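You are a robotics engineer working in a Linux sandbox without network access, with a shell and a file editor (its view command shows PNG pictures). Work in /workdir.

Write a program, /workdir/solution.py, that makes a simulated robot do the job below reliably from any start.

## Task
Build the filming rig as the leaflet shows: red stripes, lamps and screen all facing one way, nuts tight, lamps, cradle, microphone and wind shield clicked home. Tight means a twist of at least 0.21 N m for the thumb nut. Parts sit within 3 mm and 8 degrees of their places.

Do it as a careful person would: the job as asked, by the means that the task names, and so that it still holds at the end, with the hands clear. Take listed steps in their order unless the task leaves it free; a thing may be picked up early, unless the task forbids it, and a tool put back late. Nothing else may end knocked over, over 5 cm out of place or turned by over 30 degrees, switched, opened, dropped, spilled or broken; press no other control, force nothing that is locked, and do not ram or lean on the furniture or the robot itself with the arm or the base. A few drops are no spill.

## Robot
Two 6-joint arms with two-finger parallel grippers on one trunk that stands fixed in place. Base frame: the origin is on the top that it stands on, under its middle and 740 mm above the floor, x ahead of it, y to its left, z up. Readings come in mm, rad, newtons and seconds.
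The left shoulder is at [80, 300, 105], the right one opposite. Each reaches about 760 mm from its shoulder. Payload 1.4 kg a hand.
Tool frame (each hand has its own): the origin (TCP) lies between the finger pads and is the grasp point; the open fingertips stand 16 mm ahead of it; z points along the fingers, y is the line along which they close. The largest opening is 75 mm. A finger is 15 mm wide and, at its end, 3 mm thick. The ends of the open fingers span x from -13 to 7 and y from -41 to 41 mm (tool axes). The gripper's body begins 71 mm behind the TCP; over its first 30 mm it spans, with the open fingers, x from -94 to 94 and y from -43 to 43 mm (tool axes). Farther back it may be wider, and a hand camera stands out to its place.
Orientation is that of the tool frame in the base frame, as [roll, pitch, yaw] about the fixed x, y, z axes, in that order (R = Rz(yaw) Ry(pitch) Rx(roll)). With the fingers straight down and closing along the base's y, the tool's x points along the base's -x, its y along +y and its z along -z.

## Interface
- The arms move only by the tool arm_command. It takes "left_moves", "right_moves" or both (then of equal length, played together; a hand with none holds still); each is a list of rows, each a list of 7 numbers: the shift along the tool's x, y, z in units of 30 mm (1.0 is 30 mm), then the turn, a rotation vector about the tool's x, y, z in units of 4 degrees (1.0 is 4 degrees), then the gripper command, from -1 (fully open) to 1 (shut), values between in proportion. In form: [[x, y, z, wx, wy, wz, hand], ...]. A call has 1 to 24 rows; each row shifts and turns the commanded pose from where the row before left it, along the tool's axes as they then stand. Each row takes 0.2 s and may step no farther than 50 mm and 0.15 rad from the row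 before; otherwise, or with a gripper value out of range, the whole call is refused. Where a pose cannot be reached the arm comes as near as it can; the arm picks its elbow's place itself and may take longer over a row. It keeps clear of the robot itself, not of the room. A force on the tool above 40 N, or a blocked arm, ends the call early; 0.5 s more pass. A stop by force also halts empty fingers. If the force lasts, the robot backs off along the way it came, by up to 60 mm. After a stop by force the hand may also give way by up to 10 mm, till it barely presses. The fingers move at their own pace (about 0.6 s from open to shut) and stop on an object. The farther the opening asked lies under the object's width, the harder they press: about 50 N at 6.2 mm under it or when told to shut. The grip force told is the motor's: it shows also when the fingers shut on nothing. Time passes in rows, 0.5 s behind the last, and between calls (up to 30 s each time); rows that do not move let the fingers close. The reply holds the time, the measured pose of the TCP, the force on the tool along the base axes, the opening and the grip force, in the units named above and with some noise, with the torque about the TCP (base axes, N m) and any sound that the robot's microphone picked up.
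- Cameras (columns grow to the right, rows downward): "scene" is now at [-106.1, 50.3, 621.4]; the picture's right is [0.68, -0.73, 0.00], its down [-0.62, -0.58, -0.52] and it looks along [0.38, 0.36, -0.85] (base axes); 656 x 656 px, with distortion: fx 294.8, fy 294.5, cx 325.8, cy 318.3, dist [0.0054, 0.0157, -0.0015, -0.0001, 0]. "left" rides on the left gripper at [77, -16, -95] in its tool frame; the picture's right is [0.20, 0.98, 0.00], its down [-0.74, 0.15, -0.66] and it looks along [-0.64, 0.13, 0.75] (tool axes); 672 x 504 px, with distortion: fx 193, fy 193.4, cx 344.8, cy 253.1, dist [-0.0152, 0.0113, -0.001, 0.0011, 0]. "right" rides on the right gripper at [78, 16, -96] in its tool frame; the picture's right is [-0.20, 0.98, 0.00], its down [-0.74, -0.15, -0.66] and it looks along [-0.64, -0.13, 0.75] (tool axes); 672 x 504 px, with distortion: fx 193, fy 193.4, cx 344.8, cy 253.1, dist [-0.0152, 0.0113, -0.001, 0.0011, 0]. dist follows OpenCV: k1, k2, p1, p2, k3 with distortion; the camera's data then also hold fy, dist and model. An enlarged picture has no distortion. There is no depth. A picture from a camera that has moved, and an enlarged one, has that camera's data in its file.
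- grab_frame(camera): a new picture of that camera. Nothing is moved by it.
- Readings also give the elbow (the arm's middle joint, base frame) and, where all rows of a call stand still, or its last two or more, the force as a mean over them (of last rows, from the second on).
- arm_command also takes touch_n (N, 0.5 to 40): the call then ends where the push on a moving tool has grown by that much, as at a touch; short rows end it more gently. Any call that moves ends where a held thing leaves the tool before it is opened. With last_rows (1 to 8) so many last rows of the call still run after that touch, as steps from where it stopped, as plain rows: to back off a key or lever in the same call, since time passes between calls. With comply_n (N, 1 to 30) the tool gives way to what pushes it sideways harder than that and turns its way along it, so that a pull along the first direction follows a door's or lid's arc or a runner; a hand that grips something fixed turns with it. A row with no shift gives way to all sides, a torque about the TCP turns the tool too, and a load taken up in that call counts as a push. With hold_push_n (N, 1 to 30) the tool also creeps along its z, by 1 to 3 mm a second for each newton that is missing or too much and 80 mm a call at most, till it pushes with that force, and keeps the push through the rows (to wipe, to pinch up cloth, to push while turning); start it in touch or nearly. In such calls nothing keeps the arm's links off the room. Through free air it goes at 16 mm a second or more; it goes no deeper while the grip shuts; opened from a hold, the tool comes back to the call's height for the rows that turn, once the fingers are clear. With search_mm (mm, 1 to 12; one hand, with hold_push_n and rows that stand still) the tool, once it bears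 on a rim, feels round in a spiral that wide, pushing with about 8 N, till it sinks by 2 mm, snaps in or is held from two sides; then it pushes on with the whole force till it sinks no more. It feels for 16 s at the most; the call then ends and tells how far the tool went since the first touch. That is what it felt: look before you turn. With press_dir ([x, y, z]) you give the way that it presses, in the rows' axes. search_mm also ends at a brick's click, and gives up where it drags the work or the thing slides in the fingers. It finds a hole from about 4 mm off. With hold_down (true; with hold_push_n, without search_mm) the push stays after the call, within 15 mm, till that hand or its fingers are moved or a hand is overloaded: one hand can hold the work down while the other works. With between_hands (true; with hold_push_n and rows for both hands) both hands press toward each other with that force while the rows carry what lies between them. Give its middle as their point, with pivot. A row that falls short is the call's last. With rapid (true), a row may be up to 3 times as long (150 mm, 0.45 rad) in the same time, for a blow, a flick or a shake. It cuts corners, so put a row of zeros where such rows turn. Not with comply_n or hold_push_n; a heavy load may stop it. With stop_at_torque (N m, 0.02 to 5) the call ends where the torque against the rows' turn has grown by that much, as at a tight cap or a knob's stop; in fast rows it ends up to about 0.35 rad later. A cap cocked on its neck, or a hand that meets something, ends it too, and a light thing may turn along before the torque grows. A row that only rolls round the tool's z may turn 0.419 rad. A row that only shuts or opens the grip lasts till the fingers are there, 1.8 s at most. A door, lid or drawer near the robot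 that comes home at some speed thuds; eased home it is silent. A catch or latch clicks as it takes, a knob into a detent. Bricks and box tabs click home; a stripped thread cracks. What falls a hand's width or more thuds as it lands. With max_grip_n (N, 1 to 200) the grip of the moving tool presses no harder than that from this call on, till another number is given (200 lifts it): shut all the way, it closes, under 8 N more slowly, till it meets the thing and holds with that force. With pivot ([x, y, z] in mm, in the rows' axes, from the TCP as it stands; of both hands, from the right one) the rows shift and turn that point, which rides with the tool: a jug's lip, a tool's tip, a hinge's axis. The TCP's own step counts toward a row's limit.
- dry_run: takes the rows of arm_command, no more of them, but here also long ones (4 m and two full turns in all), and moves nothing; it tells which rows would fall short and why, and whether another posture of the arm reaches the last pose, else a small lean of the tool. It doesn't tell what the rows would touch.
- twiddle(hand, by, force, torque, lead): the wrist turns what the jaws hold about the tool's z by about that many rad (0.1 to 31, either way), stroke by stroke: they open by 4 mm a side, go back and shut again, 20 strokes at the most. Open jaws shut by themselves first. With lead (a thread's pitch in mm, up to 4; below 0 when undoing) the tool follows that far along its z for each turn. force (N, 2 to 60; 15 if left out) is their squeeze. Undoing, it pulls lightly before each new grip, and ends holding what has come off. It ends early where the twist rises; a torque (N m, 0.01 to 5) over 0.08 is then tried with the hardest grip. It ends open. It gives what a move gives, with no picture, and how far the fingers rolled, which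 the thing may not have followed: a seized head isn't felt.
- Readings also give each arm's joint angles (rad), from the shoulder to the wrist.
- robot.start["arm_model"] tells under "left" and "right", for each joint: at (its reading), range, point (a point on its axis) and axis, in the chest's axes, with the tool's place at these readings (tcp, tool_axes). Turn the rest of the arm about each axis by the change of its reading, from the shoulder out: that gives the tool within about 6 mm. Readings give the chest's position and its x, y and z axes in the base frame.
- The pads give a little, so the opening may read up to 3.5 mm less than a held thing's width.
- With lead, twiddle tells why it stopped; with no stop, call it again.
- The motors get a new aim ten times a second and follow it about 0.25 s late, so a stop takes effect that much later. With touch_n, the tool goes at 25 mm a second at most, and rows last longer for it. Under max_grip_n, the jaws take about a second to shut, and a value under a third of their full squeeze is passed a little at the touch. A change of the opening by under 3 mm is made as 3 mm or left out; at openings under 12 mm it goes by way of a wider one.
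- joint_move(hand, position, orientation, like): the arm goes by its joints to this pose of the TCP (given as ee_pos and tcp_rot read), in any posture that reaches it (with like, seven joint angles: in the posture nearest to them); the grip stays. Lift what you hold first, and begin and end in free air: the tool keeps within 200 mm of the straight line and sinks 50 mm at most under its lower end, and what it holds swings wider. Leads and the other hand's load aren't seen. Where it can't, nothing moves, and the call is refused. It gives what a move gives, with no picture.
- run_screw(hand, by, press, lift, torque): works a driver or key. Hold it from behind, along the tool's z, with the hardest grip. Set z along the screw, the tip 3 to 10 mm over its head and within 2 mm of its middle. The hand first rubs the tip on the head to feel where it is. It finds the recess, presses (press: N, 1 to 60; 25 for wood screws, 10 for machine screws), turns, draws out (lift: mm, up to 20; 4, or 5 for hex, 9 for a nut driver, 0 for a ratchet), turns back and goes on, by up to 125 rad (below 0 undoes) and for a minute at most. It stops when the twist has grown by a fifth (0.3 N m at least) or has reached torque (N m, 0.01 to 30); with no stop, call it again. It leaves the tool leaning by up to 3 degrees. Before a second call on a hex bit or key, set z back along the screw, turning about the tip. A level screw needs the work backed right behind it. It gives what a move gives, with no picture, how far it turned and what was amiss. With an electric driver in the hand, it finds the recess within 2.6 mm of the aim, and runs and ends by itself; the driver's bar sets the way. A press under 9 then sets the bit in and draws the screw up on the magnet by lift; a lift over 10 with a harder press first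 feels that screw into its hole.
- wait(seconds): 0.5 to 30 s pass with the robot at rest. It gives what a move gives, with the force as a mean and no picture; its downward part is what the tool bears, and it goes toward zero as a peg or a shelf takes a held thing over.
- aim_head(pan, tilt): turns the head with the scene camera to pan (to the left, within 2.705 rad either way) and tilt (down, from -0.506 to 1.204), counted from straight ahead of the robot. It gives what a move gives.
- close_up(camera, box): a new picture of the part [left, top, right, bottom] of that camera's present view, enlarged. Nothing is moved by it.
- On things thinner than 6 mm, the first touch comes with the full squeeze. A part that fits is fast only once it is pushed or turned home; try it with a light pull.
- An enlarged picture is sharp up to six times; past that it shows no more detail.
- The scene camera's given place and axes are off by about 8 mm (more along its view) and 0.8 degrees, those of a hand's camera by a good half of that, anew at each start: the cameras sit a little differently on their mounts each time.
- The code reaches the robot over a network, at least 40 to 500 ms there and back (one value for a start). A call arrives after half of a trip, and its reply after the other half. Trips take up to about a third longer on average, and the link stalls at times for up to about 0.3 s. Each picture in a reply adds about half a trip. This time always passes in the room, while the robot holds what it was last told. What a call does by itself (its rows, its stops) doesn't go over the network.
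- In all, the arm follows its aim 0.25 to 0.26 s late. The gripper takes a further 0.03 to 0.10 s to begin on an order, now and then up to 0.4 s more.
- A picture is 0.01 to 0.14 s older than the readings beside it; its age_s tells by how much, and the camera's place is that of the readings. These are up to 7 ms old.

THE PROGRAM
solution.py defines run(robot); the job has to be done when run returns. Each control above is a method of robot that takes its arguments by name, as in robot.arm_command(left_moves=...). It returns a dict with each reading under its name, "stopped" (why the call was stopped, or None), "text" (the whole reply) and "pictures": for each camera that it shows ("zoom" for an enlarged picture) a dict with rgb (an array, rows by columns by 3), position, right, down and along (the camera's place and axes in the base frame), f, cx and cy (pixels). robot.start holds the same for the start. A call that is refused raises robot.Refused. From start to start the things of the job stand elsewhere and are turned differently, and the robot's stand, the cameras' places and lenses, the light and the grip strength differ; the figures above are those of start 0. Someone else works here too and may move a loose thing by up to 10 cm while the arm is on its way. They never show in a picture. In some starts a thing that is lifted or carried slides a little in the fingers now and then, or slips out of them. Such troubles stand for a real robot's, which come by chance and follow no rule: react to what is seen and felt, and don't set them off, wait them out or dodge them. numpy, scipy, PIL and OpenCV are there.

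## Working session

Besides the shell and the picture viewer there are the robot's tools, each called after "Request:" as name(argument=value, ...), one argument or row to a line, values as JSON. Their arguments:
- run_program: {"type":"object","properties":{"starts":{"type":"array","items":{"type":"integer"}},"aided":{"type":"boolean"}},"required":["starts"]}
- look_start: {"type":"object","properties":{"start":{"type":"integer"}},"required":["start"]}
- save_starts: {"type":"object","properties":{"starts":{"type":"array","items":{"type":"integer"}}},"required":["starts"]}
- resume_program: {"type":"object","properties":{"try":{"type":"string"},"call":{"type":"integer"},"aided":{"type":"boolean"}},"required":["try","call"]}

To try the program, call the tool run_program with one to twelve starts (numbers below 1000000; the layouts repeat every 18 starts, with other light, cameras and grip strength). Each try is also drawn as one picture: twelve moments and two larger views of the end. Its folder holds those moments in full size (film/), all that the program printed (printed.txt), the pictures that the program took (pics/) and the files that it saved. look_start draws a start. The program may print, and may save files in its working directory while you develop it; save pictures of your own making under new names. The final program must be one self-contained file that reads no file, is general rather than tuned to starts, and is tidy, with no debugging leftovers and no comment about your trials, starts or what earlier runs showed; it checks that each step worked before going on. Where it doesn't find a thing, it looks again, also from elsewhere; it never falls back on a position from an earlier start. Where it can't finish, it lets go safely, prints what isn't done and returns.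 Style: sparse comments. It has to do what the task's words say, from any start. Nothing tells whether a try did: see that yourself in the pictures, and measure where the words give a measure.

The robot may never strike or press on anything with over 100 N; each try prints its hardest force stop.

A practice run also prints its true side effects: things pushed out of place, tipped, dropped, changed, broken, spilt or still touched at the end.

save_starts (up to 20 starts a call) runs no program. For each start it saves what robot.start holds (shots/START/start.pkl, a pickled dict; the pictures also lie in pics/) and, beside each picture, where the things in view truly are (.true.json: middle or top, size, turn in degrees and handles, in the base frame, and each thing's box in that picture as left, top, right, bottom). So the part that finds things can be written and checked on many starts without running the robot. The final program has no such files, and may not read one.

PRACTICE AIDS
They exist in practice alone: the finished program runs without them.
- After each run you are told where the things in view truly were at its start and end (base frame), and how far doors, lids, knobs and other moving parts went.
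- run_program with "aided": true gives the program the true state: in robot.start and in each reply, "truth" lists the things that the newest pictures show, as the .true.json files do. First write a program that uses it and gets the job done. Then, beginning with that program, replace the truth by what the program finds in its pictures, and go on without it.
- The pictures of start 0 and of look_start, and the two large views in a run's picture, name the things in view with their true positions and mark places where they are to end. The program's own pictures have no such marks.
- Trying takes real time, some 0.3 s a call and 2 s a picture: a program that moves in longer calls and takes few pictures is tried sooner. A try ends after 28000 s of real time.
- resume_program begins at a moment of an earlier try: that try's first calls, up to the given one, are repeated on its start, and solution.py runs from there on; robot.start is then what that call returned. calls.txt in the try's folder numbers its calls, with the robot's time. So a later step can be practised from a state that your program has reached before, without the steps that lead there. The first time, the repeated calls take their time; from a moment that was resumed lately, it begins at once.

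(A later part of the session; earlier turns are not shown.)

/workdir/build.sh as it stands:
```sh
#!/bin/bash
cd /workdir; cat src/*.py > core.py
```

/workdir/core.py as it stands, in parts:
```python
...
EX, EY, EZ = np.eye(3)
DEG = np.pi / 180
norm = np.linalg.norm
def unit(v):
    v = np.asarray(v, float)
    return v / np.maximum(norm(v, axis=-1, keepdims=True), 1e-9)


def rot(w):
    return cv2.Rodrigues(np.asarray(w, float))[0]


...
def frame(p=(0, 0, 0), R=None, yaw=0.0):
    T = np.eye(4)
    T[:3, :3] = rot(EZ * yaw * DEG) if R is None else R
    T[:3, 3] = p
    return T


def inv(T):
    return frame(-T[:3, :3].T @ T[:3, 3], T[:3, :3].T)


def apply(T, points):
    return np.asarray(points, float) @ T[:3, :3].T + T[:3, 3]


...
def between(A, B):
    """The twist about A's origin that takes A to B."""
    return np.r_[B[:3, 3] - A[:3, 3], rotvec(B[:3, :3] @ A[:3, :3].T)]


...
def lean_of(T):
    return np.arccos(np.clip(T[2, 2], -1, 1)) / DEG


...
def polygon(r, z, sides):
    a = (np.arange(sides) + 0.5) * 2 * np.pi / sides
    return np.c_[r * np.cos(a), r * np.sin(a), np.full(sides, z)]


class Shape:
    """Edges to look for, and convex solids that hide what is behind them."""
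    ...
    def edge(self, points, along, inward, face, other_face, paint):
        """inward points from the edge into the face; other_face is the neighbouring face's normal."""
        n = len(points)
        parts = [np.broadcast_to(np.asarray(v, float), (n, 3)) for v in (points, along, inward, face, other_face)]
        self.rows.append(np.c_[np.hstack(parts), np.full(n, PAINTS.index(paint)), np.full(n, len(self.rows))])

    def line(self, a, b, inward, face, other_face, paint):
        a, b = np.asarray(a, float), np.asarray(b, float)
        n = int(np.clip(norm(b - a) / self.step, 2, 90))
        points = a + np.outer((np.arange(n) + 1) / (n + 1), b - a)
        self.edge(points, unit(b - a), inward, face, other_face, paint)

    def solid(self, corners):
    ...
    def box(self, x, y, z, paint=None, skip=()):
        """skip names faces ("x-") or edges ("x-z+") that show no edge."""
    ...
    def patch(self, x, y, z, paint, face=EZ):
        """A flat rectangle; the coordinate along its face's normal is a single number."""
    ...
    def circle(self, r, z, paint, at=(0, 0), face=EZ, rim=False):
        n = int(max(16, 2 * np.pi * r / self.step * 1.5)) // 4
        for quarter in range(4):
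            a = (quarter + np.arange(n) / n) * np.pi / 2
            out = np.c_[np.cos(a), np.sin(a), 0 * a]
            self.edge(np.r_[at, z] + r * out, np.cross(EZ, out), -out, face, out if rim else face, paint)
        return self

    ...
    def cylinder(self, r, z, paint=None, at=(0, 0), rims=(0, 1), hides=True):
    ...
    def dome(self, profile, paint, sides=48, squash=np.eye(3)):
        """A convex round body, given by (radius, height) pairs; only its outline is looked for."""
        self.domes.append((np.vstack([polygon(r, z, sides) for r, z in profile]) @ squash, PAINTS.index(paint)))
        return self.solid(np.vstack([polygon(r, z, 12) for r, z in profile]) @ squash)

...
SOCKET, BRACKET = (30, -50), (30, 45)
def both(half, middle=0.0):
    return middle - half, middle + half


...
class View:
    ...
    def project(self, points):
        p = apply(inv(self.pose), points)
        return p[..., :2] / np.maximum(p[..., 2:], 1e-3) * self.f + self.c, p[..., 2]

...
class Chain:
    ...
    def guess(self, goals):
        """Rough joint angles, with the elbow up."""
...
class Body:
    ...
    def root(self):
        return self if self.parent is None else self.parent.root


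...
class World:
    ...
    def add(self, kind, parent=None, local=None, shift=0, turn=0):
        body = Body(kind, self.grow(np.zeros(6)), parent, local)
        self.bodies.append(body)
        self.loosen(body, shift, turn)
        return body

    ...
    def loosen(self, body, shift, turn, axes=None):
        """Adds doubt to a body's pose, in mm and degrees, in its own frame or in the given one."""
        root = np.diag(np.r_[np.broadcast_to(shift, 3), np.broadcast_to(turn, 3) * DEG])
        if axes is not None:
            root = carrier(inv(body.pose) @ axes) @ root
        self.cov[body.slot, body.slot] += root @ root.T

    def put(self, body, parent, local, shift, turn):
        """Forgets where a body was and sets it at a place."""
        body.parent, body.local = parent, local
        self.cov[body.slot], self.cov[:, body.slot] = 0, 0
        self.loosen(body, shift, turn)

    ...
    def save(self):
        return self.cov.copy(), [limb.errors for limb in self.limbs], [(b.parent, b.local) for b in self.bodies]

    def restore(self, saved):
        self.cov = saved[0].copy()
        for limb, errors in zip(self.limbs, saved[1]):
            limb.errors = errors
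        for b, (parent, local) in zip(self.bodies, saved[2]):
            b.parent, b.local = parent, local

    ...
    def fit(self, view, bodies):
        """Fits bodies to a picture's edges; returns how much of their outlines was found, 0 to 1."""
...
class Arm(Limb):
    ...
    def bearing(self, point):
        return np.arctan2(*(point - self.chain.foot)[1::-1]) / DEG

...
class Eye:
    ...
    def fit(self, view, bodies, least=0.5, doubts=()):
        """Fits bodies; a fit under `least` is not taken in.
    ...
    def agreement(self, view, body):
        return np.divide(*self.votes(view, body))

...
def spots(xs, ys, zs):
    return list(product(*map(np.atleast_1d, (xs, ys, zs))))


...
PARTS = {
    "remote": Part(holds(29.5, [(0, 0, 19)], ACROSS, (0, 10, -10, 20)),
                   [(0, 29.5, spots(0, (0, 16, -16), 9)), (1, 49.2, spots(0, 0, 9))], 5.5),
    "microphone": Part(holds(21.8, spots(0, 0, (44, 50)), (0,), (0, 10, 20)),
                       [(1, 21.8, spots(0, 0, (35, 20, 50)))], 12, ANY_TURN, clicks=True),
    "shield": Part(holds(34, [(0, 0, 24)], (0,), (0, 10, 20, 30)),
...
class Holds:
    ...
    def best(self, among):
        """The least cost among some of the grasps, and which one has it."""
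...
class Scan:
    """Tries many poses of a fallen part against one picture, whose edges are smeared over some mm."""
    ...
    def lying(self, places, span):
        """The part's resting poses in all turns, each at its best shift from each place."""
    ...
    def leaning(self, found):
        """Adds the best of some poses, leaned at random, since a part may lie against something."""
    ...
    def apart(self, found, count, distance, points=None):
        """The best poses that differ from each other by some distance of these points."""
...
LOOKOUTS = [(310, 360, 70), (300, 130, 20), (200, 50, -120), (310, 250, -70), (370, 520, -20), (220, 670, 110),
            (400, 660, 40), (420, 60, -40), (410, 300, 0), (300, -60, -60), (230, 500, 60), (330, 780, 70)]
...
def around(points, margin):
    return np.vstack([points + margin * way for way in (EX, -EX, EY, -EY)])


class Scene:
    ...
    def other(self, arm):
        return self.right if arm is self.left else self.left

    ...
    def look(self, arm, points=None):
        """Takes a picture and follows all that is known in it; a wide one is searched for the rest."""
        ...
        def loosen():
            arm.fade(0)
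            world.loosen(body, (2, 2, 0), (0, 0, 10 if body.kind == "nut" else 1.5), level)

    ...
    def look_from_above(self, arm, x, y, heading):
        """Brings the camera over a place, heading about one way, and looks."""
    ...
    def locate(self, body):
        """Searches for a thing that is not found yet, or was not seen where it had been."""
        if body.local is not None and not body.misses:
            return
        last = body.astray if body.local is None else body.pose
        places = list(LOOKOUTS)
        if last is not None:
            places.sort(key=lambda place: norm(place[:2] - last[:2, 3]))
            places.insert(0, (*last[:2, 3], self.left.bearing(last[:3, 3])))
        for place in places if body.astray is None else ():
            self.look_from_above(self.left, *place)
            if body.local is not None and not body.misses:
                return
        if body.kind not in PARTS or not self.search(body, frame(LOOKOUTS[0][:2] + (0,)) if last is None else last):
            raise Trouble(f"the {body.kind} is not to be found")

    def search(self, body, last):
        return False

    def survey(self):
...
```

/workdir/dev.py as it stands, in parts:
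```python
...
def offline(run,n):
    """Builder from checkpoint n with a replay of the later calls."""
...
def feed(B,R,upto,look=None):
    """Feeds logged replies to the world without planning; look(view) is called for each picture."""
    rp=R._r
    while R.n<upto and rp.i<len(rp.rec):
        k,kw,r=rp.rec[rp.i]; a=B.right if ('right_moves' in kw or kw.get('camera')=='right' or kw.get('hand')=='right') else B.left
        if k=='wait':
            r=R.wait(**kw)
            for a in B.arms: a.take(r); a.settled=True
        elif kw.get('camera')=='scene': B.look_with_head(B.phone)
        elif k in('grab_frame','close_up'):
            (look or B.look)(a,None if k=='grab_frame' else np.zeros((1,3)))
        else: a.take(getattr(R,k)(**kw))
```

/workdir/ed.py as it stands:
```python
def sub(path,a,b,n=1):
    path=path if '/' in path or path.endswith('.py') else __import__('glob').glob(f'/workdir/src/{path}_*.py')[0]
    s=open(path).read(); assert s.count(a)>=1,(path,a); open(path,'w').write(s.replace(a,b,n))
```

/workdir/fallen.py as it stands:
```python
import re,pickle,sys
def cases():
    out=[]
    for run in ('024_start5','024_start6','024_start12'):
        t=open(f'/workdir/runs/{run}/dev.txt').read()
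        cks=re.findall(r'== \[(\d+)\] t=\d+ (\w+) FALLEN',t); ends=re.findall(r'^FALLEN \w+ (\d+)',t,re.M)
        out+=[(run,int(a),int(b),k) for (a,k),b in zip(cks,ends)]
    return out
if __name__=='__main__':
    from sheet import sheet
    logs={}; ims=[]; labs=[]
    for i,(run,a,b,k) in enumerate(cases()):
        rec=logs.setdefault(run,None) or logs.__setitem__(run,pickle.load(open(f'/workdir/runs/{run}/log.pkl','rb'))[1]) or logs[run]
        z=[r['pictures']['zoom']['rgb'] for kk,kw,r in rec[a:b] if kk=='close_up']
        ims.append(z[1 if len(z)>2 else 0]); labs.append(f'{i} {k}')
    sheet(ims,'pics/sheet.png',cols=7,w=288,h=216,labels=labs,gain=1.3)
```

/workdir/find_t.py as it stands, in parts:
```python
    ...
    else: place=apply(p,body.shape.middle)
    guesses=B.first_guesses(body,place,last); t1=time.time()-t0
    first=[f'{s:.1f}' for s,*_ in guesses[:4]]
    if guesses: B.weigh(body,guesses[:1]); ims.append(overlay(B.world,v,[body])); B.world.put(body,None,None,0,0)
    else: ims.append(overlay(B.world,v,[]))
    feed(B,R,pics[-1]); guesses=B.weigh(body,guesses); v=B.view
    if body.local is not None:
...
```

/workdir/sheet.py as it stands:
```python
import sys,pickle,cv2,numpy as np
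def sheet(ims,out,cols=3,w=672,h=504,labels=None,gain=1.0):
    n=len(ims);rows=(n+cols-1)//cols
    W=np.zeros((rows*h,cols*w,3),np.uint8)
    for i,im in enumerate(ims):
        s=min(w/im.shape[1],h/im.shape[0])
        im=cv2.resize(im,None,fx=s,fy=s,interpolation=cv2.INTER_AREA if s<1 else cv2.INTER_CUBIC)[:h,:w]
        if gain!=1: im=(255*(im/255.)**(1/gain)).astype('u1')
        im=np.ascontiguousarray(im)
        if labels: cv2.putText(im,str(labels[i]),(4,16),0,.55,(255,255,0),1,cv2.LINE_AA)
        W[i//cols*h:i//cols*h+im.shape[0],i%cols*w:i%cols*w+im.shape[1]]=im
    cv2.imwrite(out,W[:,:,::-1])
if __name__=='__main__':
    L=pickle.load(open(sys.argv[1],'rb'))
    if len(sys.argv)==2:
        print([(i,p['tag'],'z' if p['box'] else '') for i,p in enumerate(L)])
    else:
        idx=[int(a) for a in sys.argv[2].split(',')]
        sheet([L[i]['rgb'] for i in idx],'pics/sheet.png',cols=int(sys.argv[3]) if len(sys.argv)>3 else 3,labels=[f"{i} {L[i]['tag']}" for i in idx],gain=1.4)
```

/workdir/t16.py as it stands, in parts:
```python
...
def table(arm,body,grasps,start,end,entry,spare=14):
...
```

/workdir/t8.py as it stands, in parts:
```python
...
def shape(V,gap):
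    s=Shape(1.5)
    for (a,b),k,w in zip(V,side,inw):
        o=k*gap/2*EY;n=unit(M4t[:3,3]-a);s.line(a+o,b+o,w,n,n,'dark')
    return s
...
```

```bash
cd /workdir && python3 - <<'E'
from ed import sub
sub('68','''    def search(self, body, last):
        return False
''','''    def search(self, body, last, places):
        """Looks for a part that may have fallen: first where it was, then for its outline all over the table."""
        arm = self.left
        self.world.put(body, None, None, 0, 0)
        body.astray, tried = last, []
        for place in places:
            if not self.look_from_above(arm, *place):
                continue
            scan = Scan(self.eyes[arm], self.view, body, np.r_[place[:2], 0], 5)
            found = scan.lying(np.add(spots((-130, 0, 130), (-130, 0, 130), 0), np.r_[place[:2], 0]), 65)
            likely = [apply(pose, body.shape.middle) for pose in scan.apart(found, 3, 40, body.shape.middle[None])]
            for at in likely + [apply(last, body.shape.middle)]:
                if all(norm(at[:2] - other[:2]) > 25 for other in tried):
                    tried.append(at)
                    if self.make_out(arm, body, at, last):
                        return True
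        return False

    def make_out(self, arm, body, at, last):
        """Tells from two sides whether a part lies at a place, and how."""
        guesses, reach = None, norm(np.ptp(body.shape.corners, axis=0)) / 2 + 25
        for turn in (-35, 45):
            self.world.put(body, None, None, 0, 0)
            if not self.look_from_above(arm, *at[:2], arm.bearing(at) + turn):
                break
            self.look(arm, around(at, reach))
            guesses = self.weigh(body, guesses or self.first_guesses(body, at, last), last)
            if not guesses or not self.eyes[arm].agreement(self.view, body) > 0.55:
                break
        else:
            body.misses = 0
            return True
        self.world.put(body, None, None, 0, 0)

    def first_guesses(self, body, at, last):
        scan = Scan(self.eyes[self.looker], self.view, body, at, 3)
        poses = scan.apart(scan.leaning(scan.lying([at], 30)), 8, 5)
        middle = frame(body.shape.middle)
        poses += [poses[0] @ middle @ frame(R=rot(np.pi * axis)) @ inv(middle) for axis in (EX, EY, EZ)]
        known = [last] + [parent.pose @ local for parent, local in body.homes if parent.root.local is not None]
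        return [(0, pose) for pose in poses + [T for T in known if norm(apply(T, body.shape.middle) - at) < 80]]

    def weigh(self, body, guesses, last):
        """Fits each guess to the picture and adds to its score; the world is left with the best."""
        world, eye = self.world, self.eyes[self.looker]
        first, weighed = world.save(), []
        for score, pose in guesses:
            world.put(body, None, pose, 0, 0)
            world.loosen(body, 2.5, 4, frame(body.middle))
            eye.fit(self.view, [body], 0, [(0.9, lambda: world.loosen(body, (4, 4, 10), 12, frame(body.middle)))])
            ayes, votes = eye.votes(self.view, body)
            turned = norm(between(last, body.pose)[3:]) * (len(PARTS[body.kind].turns) == 1)
            if ayes > 0.4 * votes:
                weighed.append((score + (ayes - 0.4 * votes) * (1 - 0.04 * turned), body.pose, world.save()))
            world.restore(first)
        weighed.sort(key=lambda guess: -guess[0])
        if weighed:
            world.restore(weighed[0][2])
        return [guess[:2] for guess in weighed]
''')
sub('68','''self.search(body, frame(LOOKOUTS[0][:2] + (0,)) if last is None else last):''','''self.search(body, frame(LOOKOUTS[0][:2] + (0,)) if last is None else last, places):''')
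s=open('find_t.py').read()
s=s.replace("guesses=B.first_guesses(body,place,last);","guesses=B.weigh(body,B.first_guesses(body,place,last),last);").replace("B.weigh(body,guesses[:1]); ","").replace("B.weigh(body,guesses);","B.weigh(body,guesses,last);")
open('find_t.py','w').write(s)
E
./build.sh; export OMP_NUM_THREADS=1 OPENBLAS_NUM_THREADS=1; (timeout 560 python3 find_t.py 0-9 pics/f0.png > /tmp/f0.txt 2>&1 & timeout 560 python3 find_t.py 15-24 pics/f1.png > /tmp/f1.txt 2>&1; wait); cat /tmp/f0.txt /tmp/f1.txt
```

```text
0 remote coarse 3s 0.5[335 376] -0.4[266 422] -0.7[258 252] -0.7[223 548] rank 0 fine 3s ['19.9', '19.7', '19.3', '18.8'] -> [33.3, 33.0, 32.7] agree 0.91 err [ 0  0 -1] lean 90/90
1 microphone coarse 2s 1.7[327 382] 0.0[214 219] -0.2[190 299] -0.8[140 290] rank 0 fine 3s ['19.5', '19.2', '18.7', '18.4'] -> [39.6, 39.2, 37.9] agree 0.75 err [-1  2  0] lean 87/90
2 shield coarse 1s -0.4[342 324] -0.4[255 191] -0.7[204 132] -1.3[504 447] rank 0 fine 2s ['11.5', '11.5', '11.5', '11.3'] -> [24.3, 24.2, 24.0] agree 0.93 err None lean 56/None
3 tube coarse 2s 2.0[324 584] 0.5[267 380] 0.5[213 486] -0.2[292 425] rank 0 fine 2s ['26.8', '26.5', '26.5', '26.4'] -> [43.7, 43.3, 43.3] agree 0.98 err [0 0 0] lean 90/90
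4 nut coarse 1s 13.5[313 612] 4.8[234 678] -0.1[244 623] -1.0[182 484] rank 0 fine 3s ['34.9', '34.8', '34.8', '34.4'] -> [66.8, 66.8, 66.6] agree 0.92 err [1 0 2] lean 4/0
5 nut coarse 1s 13.7[311 680] 2.8[231 665] 2.2[306 615] -1.0[185 510] rank 2 fine 3s ['35.7', '35.5', '35.3', '35.3'] -> [69.3, 68.8, 68.8] agree 0.89 err [ 0 -1  4] lean 4/0
6 cradle coarse 12s 1.3[221 555] 0.9[175 445] -0.2[ 59 442] -0.5[155 485] rank MISS fine 6s ['53.7', '53.2', '53.2', '18.4'] -> [98.2, 97.7, 97.6] agree 0.82 err [ 0  0 -1] lean 0/0
7 lamp coarse 15s 8.8[ -5 -16] 6.1[  7 134] 4.5[10 24] 3.4[-14  64] rank MISS none
8 lamp coarse 15s 1.4[92 18] 0.7[47  9] 0.6[ 14 149] 0.4[120 223] rank 0 fine 7s ['49.3', '49.3', '49.2', '49.2'] -> [89.3, 89.3, 89.2] agree 0.79 err [-1  0  1] lean 148/148
15 remote coarse 4s 3.3[512 544] 2.4[261 345] 0.7[257 540] 0.5[276 285] rank MISS fine 3s ['19.6', '2.4', '1.5', '1.2'] -> [42.2, 3.4, 3.3] agree 0.83 err [ 0 -1  4] lean 2/0
16 microphone coarse 2s 11.2[299 541] 2.8[354 606] 1.3[284 391] 1.2[264 646] rank 0 fine 3s ['25.7', '25.6', '25.4', '25.4'] -> [48.7, 48.2, 48.1] agree 0.85 err [ 0 -1  0] lean 0/0
17 shield coarse 1s 7.3[272 295] -0.4[377 360] -0.6[137 286] -1.0[147 166] rank 0 fine 1s ['11.7', '11.5', '11.5', '11.3'] -> [24.8, 24.6, 24.3] agree 0.99 err None lean 179/None
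18 tube coarse 2s 5.3[378 566] 3.1[218 591] 3.0[258 511] 2.4[268 561] rank 0 fine 2s ['15.7', '15.2', '12.7', '12.6'] -> [34.3, 34.1, 32.9] agree 0.90 err [ 0  1 -1] lean 89/90
19 tube coarse 2s 11.4[221 507] 4.2[246 482] 3.4[206 437] 3.2[266 582] rank 0 fine 2s ['23.0', '22.7', '22.7', '22.1'] -> [46.1, 45.6, 45.6] agree 0.93 err [0 0 2] lean 0/0
20 nut coarse 1s 9.8[362 404] 5.5[276 305] -1.0[191 275] -1.2[386 264] rank 0 fine 3s ['31.8', '31.4', '31.4', '29.6'] -> [59.0, 59.0, 58.8] agree 0.85 err [-1 -1 -2] lean 1/180
21 nut coarse 1s 11.6[247 562] 8.0[372 402] 4.9[278 712] -1.0[137 413] rank 0 fine 3s ['22.0', '22.0', '21.3', '20.7'] -> [52.8, 52.5, 52.1] agree 0.87 err [ 1 -2 -2] lean 1/180
22 cradle coarse 12s 13.9[203 547] 13.4[203 537] 11.4[213 597] 9.9[187 488] rank 2 fine 7s ['57.8', '57.5', '56.8', '56.8'] -> [90.6, 90.3, 90.2] agree 0.84 err [-1  1 -2] lean 55/56
23 lamp coarse 14s 10.9[297 228] 5.5[142 449] 4.7[ 87 334] 4.0[142 339] rank 0 fine 7s ['49.7', '49.7', '49.6', '49.5'] -> [77.6, 77.5, 77.5] agree 0.86 err [-2 -1  2] lean 90/90
```

```bash
cd /workdir && export OMP_NUM_THREADS=1 OPENBLAS_NUM_THREADS=1; python3 -c "
import cv2,numpy as np
cv2.imwrite('pics/sheet.png',np.vstack([cv2.imread('pics/f0.png'),cv2.imread('pics/f1.png')]))"; (timeout 560 python3 find_t.py 9,10,11,12,13,14,24,25,26,27 pics/f2.png > /tmp/f0.txt 2>&1 & timeout 560 python3 find_t.py 28-39 pics/f3.png > /tmp/f1.txt 2>&1; wait); cat /tmp/f0.txt /tmp/f1.txt
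```

```text
9 battery coarse 4s 5.1[128 366] 1.8[338 408] 1.4[280 569] 0.9[302 289] rank 0 fine 3s ['9.8', '9.3', '9.3', '8.7'] -> [28.9, 28.3, 27.7] agree 0.83 err [-1 -1  1] lean 90/90
10 battery coarse 4s 10.3[263 248] 2.6[134 360] 2.5[223 253] 2.4[308 252] rank 0 fine 3s ['22.8', '22.6', '22.6', '22.4'] -> [33.1, 32.8, 31.8] agree 0.88 err [-1  0  1] lean 96/94
11 filter coarse 5s 0.5[335 257] -0.3[305 258] -0.6[113 135] -0.6[149 190] rank MISS fine 2s ['8.6', '2.9', '2.9', '2.8'] -> [16.2, 7.1, 6.7] agree 0.95 err [0 0 0] lean 1/0
12 filter coarse 4s 3.9[298 300] 3.4[342 255] 0.8[334 340] 0.8[200 112] rank 0 fine 3s ['9.7', '9.3', '9.2', '9.1'] -> [25.3, 24.3, 24.0] agree 0.91 err [1 0 0] lean 71/71
13 phone coarse 8s 3.5[233 459] 1.9[127 365] 1.2[209 529] 0.6[136 335] rank MISS fine 4s ['5.4', '5.1', '4.5', '4.4'] -> [8.1] agree 0.60 err [ 0  1 -2] lean 114/60
14 bar coarse 13s 6.7[252 334] 6.4[266 278] 6.2[ 95 586] 5.7[164 485] rank MISS fine 7s ['13.0', '6.6', '6.4', '4.3'] -> [20.8, 6.5, 5.4] agree 0.78 err [  2 -15   6] lean 173/175
24 lamp coarse 16s 10.5[83  7] 6.1[33  2] 4.8[303 223] 2.8[58 42] rank 0 fine 7s ['39.2', '39.1', '38.9', '36.3'] -> [52.2, 52.0, 51.7] agree 0.96 err [ 1 -2  2] lean 178/180
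25 battery coarse 4s 11.2[219   4] 2.2[174  -1] -0.0[64 34] -0.4[94 64] rank 0 fine 3s ['17.5', '17.4', '17.1', '16.9'] -> [26.8, 26.5, 26.5] agree 0.69 err [1 1 0] lean 89/90
26 battery coarse 4s 1.6[304 335] 1.4[309 135] 1.4[279 370] 1.1[304 265] rank MISS none
27 filter coarse 4s 3.3[317  51] -0.6[157 116] -0.7[257 106] -0.8[ 367 -134] rank 0 fine 3s ['17.3', '17.2', '16.9', '16.8'] -> [30.4, 30.2, 29.6] agree 0.97 err [ 1  0 -2] lean 67/113
28 filter coarse 4s 2.2[282 298] 1.3[347 303] 1.2[392 402] 0.8[257 333] rank 3 fine 3s ['7.3', '6.9', '6.8', '6.5'] -> [19.9, 19.7, 18.9] agree 0.84 err [ 0 -1  1] lean 91/90
29 phone coarse 8s 5.1[225 407] 2.3[295 417] 2.1[250 407] 2.1[285 457] rank 2 fine 5s ['9.9', '9.8', '9.8', '9.6'] -> [22.8, 22.7, 22.7] agree 0.86 err [-1  0 -1] lean 90/90
30 bar coarse 14s 9.5[252 414] 8.9[177 449] 8.1[267 479] 6.8[252 609] rank 0 fine 8s ['48.3', '48.2', '48.1', '48.1'] -> [90.2, 90.2, 90.1] agree 0.92 err [0 0 1] lean 4/4
31 cradle coarse 13s 1.7[190 395] 1.3[ 90 391] 1.3[190 410] 0.9[169 345] rank MISS none
32 lamp coarse 16s 10.6[344 310] 7.3[304 316] 4.9[190 387] 4.2[264 316] rank 0 fine 7s ['47.3', '47.0', '46.8', '46.7'] -> [78.3, 77.9, 77.8] agree 0.88 err [0 1 1] lean 89/90
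33 lamp coarse 15s 10.6[174 -35] 8.6[-15  -7] 8.4[-15  48] 8.2[  57 -213] rank 0 fine 7s ['44.7', '21.3', '14.6', '12.6'] -> [79.7, 32.0, 25.8] agree 0.79 err [-1  0  2] lean 0/0
34 battery coarse 4s 1.3[234  -5] 0.5[209  21] 0.4[ 64 -33] 0.2[64 12] rank 0 fine 3s ['11.5', '10.0', '4.5', '2.8'] -> [20.2, 15.0, 1.8] agree 0.76 err [-1 -1  2] lean 134/50
35 battery coarse 5s 5.5[288 114] 1.8[263 139] -0.4[327  98] -1.0[129 256] rank 0 fine 3s ['17.5', '16.9', '16.6', '16.3'] -> [32.7, 32.1, 31.7] agree 0.85 err [-1  0  3] lean 93/90
36 filter coarse 4s -0.9[ 318 -177] -1.0[490 -29] -1.0[167 150] -1.1[101  31] rank MISS fine 3s ['5.0', '4.6', '4.6', '3.4'] -> [13.4, 12.0, 12.0] agree 0.81 err [-2  0  1] lean 13/8
37 filter coarse 5s -0.5[ 82 286] -0.5[ 81 156] -0.7[214 414] -0.8[212 284] rank MISS fine 4s ['4.1', '3.9', '3.9', '3.6'] -> [8.3, 8.1, 7.8] agree 0.57 err [0 0 0] lean 91/90
38 phone coarse 9s -0.3[113 570] -0.4[123 510] -0.6[-23 396] -0.8[137 424] rank 1 none
```

View /workdir/pics/sheet.png

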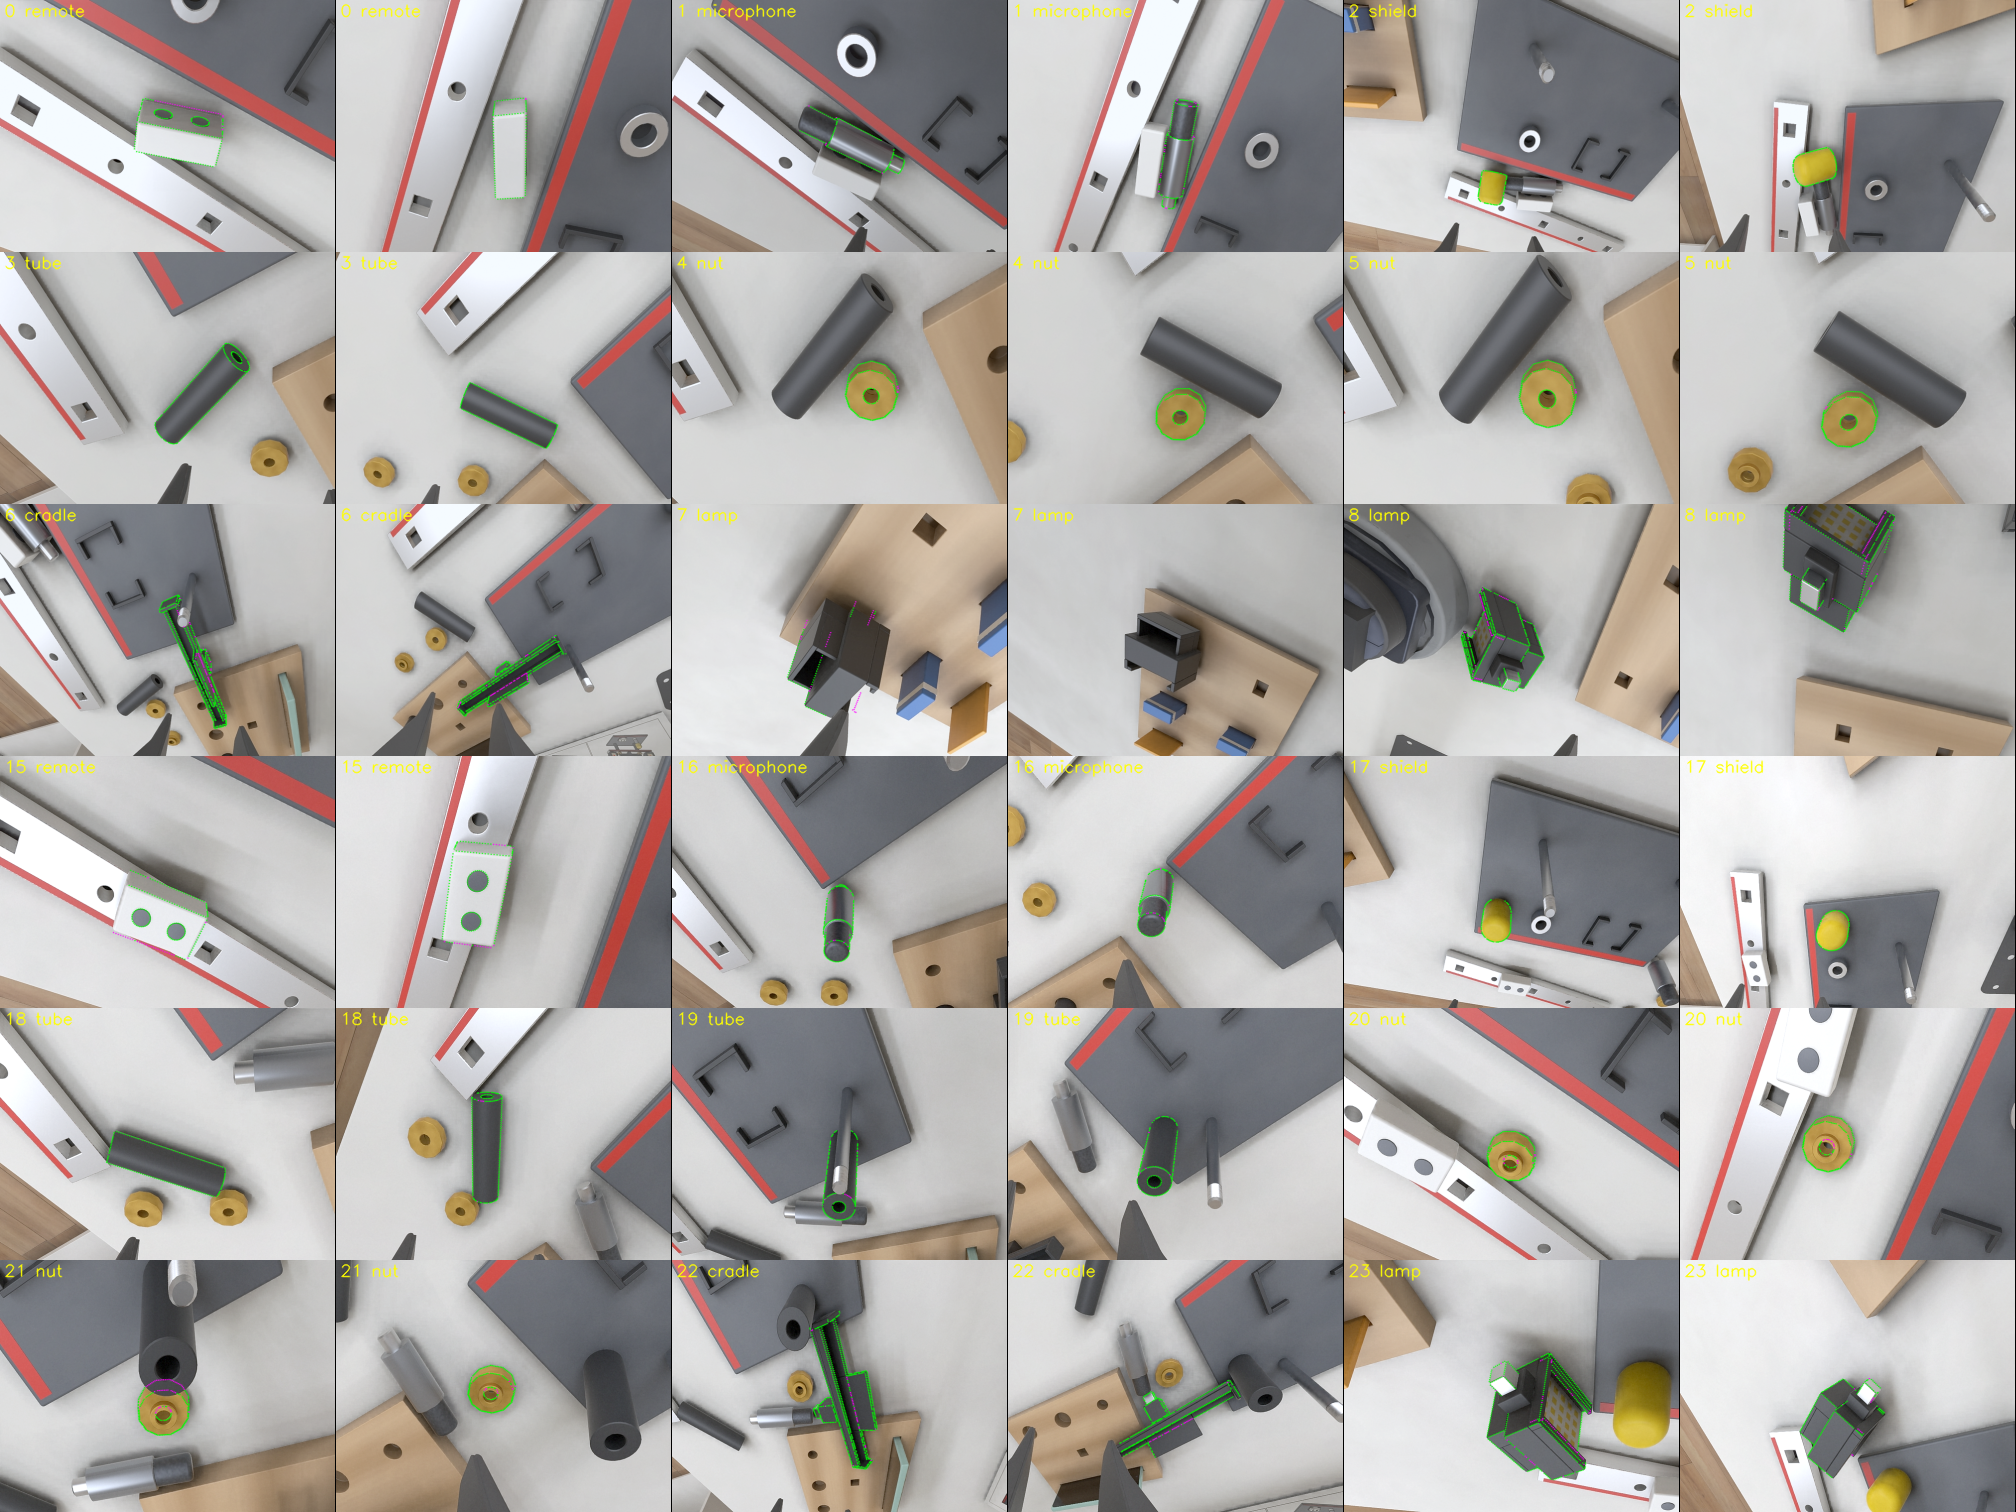

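```bash
cd /workdir && cat > /tmp/m.py <<'E'
import sys;sys.path.insert(0,'/workdir')
from dev import *
from fallen import cases
so=sys.stdout
run,a,b,kind=cases()[29]; B,R=offline(run,a); sys.stdout=open('/tmp/x.txt','w'); rec=R._r.rec; body=B.phone; last=body.astray
pics=[n+1 for n in range(a,b) if rec[n][0] in('grab_frame','close_up')]
ims=[];g=None
for n in (pics[2],pics[-1]):
    B.world.put(body,None,None,0,0); feed(B,R,n); v=B.view
    g=B.weigh(body,g or B.first_guesses(body,np.array([225,405,86.]),last),last)
    T=body.pose; e=apply(inv(T),v.pose[:3,3]); k=np.sign(e[0])
    y,z=np.meshgrid(np.arange(-80,80,.2),np.arange(78,-8,-.2)); uv=v.project(apply(T,np.dstack([0*y+4.2*k,y,z])))[0].astype('f4')
    im=(255*cv2.remap(v.rgb,uv,None,cv2.INTER_CUBIC).clip(0,1)**.7).astype('u1'); im[::50]=im[::50]//2+100; im[:,::50]=im[:,::50]//2+100; ims.append(im)
    print(k,file=so)
cv2.imwrite('pics/sheet.png',np.hstack(ims)[:,:,::-1])
E
python3 /tmp/m.py
```

```text
-1.0
1.0
```

View /workdir/pics/sheet.png

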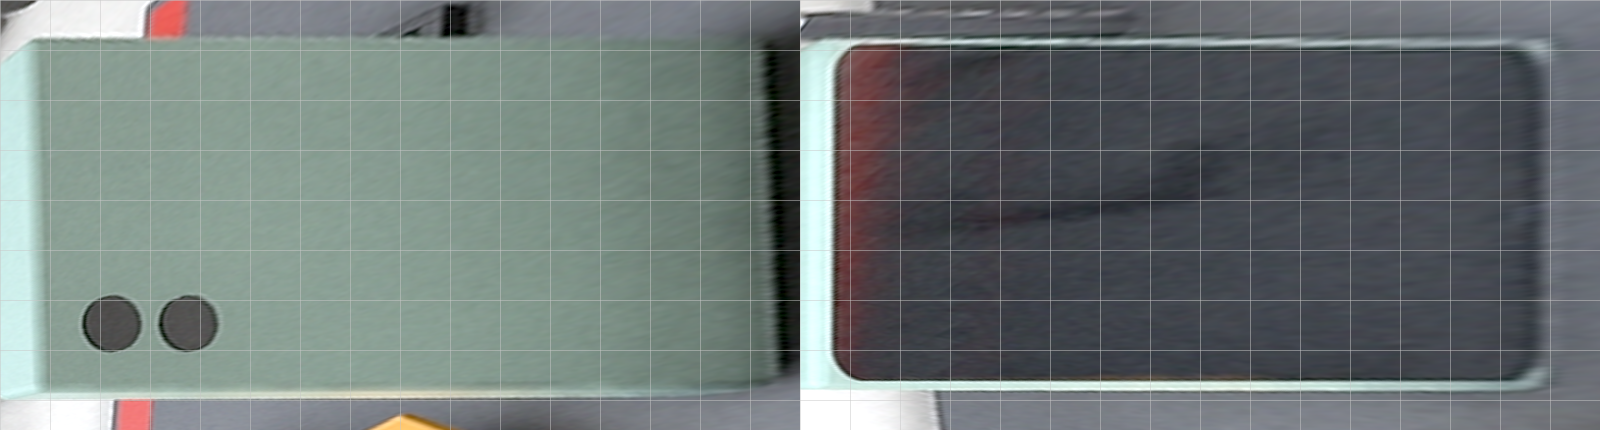

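```bash
cd /workdir && export OMP_NUM_THREADS=1 OPENBLAS_NUM_THREADS=1; python3 ph.py 15 025_start{9,13,16} > /tmp/a.txt 2>&1; python3 - <<'E'
from ed import sub
sub('20','''    def circle(self, r, z, paint, at=(0, 0), face=EZ, rim=False):
        n = int(max(16, 2 * np.pi * r / self.step * 1.5)) // 4
        for quarter in range(4):
            a = (quarter + np.arange(n) / n) * np.pi / 2
            out = np.c_[np.cos(a), np.sin(a), 0 * a]
            self.edge(np.r_[at, z] + r * out, np.cross(EZ, out), -out, face, out if rim else face, paint)
        return self

    def rim(self, r, z, paint, sides):
        """The upper edges of a prism."""
        ring = polygon(r, z, sides)
        for a, b in zip(ring, np.roll(ring, -1, 0)):
            out = unit((a + b) * (1, 1, 0))
            self.line(a, b, -out, EZ, out, paint)
        return self
''','''    def circle(self, r, centre, paint, face=EZ, rim=False):
        n = int(max(16, 2 * np.pi * r / self.step * 1.5)) // 4
        for quarter in range(4):
            a = (quarter + np.arange(n) / n) * np.pi / 2
            out = np.outer(np.cos(a), np.roll(face, 1)) + np.outer(np.sin(a), np.roll(face, 2))
            self.edge(centre + r * out, np.cross(face, out), -out, face, out if rim else face, paint)
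        return self

    def rim(self, r, z, paint, sides, face=EZ):
        """The edges round one end of a prism."""
        ring = polygon(r, z, sides)
        for a, b in zip(ring, np.roll(ring, -1, 0)):
            out = unit((a + b) * (1, 1, 0))
            self.line(a, b, -out, face, out, paint)
        return self
''')
sub('20','''self.circle(r, z[end], paint, at, EZ * (2 * end - 1), rim=True)''','''self.circle(r, (*at, z[end]), paint, EZ * (2 * end - 1), rim=True)''')
sub('20','''rims=(0, 1), hides=True):
        a = np.arange(12) * np.pi / 6
        if hides:
            self.solid(''','''rims=(0, 1)):
        a = np.arange(12) * np.pi / 6
        self.solid(''')
sub('25','''.circle(11.9, 25.7, "any", SOCKET).circle(6.3, 25.7, "any", SOCKET)''','''.circle(11.9, (*SOCKET, 25.7), "any").circle(6.3, (*SOCKET, 25.7), "any")''')
sub('25','''s.circle(r, 20, "any", (x, y))''','''s.circle(r, (x, y, 20), "any")''')
sub('25','''s.circle(4.4, 14, "any", (0, -75)).circle(4.4, 14, "any", (0, 75))''','''s.circle(4.4, (0, -75, 14), "any").circle(4.4, (0, 75, 14), "any")''')
sub('25','''    return Shape().dome(profile, "pale yellow", squash=np.eye(3) - max(0, 1 - width / 33.6) * np.outer(way, way))
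''','''    squash = np.eye(3) - max(0, 1 - width / 33.6) * np.outer(way, way)
    return Shape().dome(profile, "pale yellow", squash=squash).circle(9, (0, 0, 0.2), "any", -EZ)


def nut_shape():
    s = Shape(1.0).cylinder(8, (0, 5)).dome([(14.5, 5), (15, 5.5), (15, 14.5), (14.5, 15)], "brass", 12)
    s.rim(14.55, 15, "brass", 12).circle(4.5, (0, 0, 15), "any")
    return s.rim(14.55, 5, "brass", 12, -EZ).circle(8, (0, 0, 0), "brass", -EZ).circle(4.5, (0, 0, 0), "any", -EZ)


def phone_shape():
    s = Shape().box(both(4.2), both(73.3), (0, 70.6), "mint").patch(4.2, both(71), (1.8, 68.8), "dark", EX)
    return s.circle(5.7, (-4.2, 57.7, 57.2), "dark", -EX).circle(5.7, (-4.2, 42.3, 57.2), "dark", -EX)
''')
sub('25','''Shape().box(both(4.2), both(73.3), (0, 70.6), "mint"),
''','''phone_shape(),
''')
sub('25','''.circle(4.4, 80, "dark"),''','''.circle(4.4, (0, 0, 80), "dark").circle(4.4, (0, 0, 0), "dark", -EZ),''')
sub('25','''Shape(1.0).cylinder(8, (0, 5)).dome([(14.5, 5), (15, 5.5), (15, 14.5), (14.5, 15)], "brass", 12)
                     .rim(14.55, 15, "brass", 12).circle(4.5, 15, "any"),
''','''nut_shape(),
''')
sub('25','''.circle(5.3, 18, "grey", (0, -11)).circle(5.3, 18, "grey", (0, 11)),''','''.circle(5.3, (0, -11, 18), "grey").circle(5.3, (0, 11, 18), "grey"),''')
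sub('68','''            turned = norm(between(last, body.pose)[3:]) * (len(PARTS[body.kind].turns) == 1)
''','''            turned = norm(between(last, body.pose)[3:]) if len(PARTS[body.kind].turns) == 1 else lean_of(inv(last) @ body.pose) * DEG
''')
sub('68','''agreement(self.view, body) > 0.55:
                break''','''agreement(self.view, body) > 0.6:
                break''')
E
./build.sh; cat /tmp/a.txt; (python3 ph.py 15 025_start{9,13,16} > /tmp/a.txt 2>&1 & timeout 560 python3 find_t.py 2,4,5,17,20,21,13,29,38,3,18 pics/sheet.png > /tmp/f0.txt 2>&1; wait); cat /tmp/a.txt /tmp/f0.txt
```

```text
025_start9 GRIP 735:0.91[0 1 -1] 739:0.95[1 1 0] 742:0.85[0 0 -1] 744:0.94[0 -1 0] 746:0.94[1 0 0] 748:0.93[2 -1 0] GRIP 756:0.72[-3 -6 0] 759:0.74[0 0 5] 762:0.85[0 0 5] 764:0.90[1 2 8] 766:0.85[0 3 8] 776:0.87[0 3 7] 778:0.92[0 2 8] 787:0.89[0 2 8] 789:0.89[0 3 9] 798:0.93[0 0 7] 800:0.91[0 1 6] 811:0.81[0 0 7] 813:0.92[0 1 7] 815:0.88[1 1 7] 824:0.93[0 1 6] 826:0.90[0 1 6] 835:0.92[0 1 6] 837:0.91[0 1 6]
025_start13 GRIP 847:0.75[2 1 0] 851:0.76[0 0 1] 853:0.77[0 0 1] 855:0.78[0 0 2]
025_start16 GRIP 775:0.94[-1 1 0] 778:0.95[0 1 0] 780:0.97[0 1 0] 782:0.97[0 1 0]
025_start9 GRIP 735:0.85[0 1 -1] 739:0.83[1 1 -1] 742:0.85[0 1 -1] 744:0.94[0 -1 0] 746:0.94[1 0 0] 748:0.93[2 -1 1] GRIP 756:0.81[-1 -1 5] 759:0.80[0 0 5] 762:0.82[0 0 3] 764:0.82[1 0 4] 766:0.83[0 2 5] 776:0.91[0 2 4] 778:0.88[0 2 4] 787:0.91[0 2 5] 789:0.88[-1 2 4] 798:0.90[0 2 4] 800:0.89[0 2 3] 811:0.81[-1 1 4] 813:0.91[0 1 4] 815:0.91[0 2 4] 824:0.93[0 2 3] 826:0.90[0 2 3] 835:0.92[0 2 3] 837:0.90[0 2 3]
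025_start13 GRIP 847:0.58[2 1 -1] 851:0.63[0 0 1] 853:0.64[0 0 1] 855:0.65[0 0 2]
025_start16 GRIP 775:0.74[-1 1 0] 778:0.74[0 1 0] 780:0.78[0 1 0] 782:0.79[0 1 0]
2 shield coarse 2s -0.4[255 191] -0.7[204 132] -0.8[347 329] -1.3[504 447] rank 0 none
4 nut coarse 2s 14.3[313 612] 3.4[234 673] -1.0[182 484] -1.4[380 701] rank 0 fine 4s ['41.0', '40.9', '40.6', '40.4'] -> [76.4, 76.4, 76.3] agree 0.91 err [ 1 -1  3] lean 3/0
5 nut coarse 2s 18.9[316 679] 2.6[236 675] -1.0[185 510] -1.6[426 724] rank MISS fine 4s ['39.9', '39.8', '39.8', '39.7'] -> [75.6, 75.5, 75.4] agree 0.89 err [ 1 -1  5] lean 3/0
17 shield coarse 2s 7.2[277 295] -0.6[382 360] -0.6[137 286] -1.0[147 166] rank 0 fine 2s ['12.5', '12.5', '12.1', '12.1'] -> [25.5, 25.0, 24.7] agree 0.99 err None lean 1/None
20 nut coarse 2s 14.2[367 404] 5.3[286 290] -1.0[191 275] -2.0[386 264] rank 0 fine 4s ['39.7', '39.6', '39.4', '39.4'] -> [76.1, 75.8, 75.5] agree 0.88 err [-1 -1  3] lean 179/180
21 nut coarse 2s 12.9[367 402] 12.5[247 567] 5.6[273 697] -1.0[137 413] rank 1 fine 4s ['24.5', '24.4', '24.3', '24.3'] -> [61.3, 61.2, 61.2] agree 0.88 err [ 1 -1  2] lean 180/180
13 phone coarse 10s 5.2[182 365] 4.9[234 509] 4.9[278 449] 4.7[238 459] rank MISS none
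29 phone coarse 12s 9.7[225 407] 2.8[220 442] 2.6[150 407] 2.2[295 502] rank 0 fine 6s ['21.2', '21.1', '21.0', '8.7'] -> [44.2, 44.2, 44.0] agree 0.85 err [-1  0 -1] lean 90/90
38 phone coarse 11s 1.5[107 480] 0.5[118 525] 0.5[217 443] 0.3[232 473] rank 1 fine 7s ['25.6', '24.9', '23.7', '23.7'] -> [42.3, 41.0, 40.4] agree 0.73 err [ 0 -3  0] lean 72/107
3 tube coarse 2s 2.0[324 584] 0.8[213 516] 0.5[267 380] 0.2[213 471] rank 0 fine 2s ['25.1', '25.0', '25.0', '25.0'] -> [41.2, 41.2, 41.0] agree 0.98 err [0 0 0] lean 90/90
18 tube coarse 2s 5.3[378 566] 3.9[258 511] 3.8[218 591] 2.5[293 466] rank 0 fine 3s ['15.1', '14.0', '12.0', '11.9'] -> [35.2, 34.2, 32.3] agree 0.90 err [ 0  2 -2] lean 90/90
```

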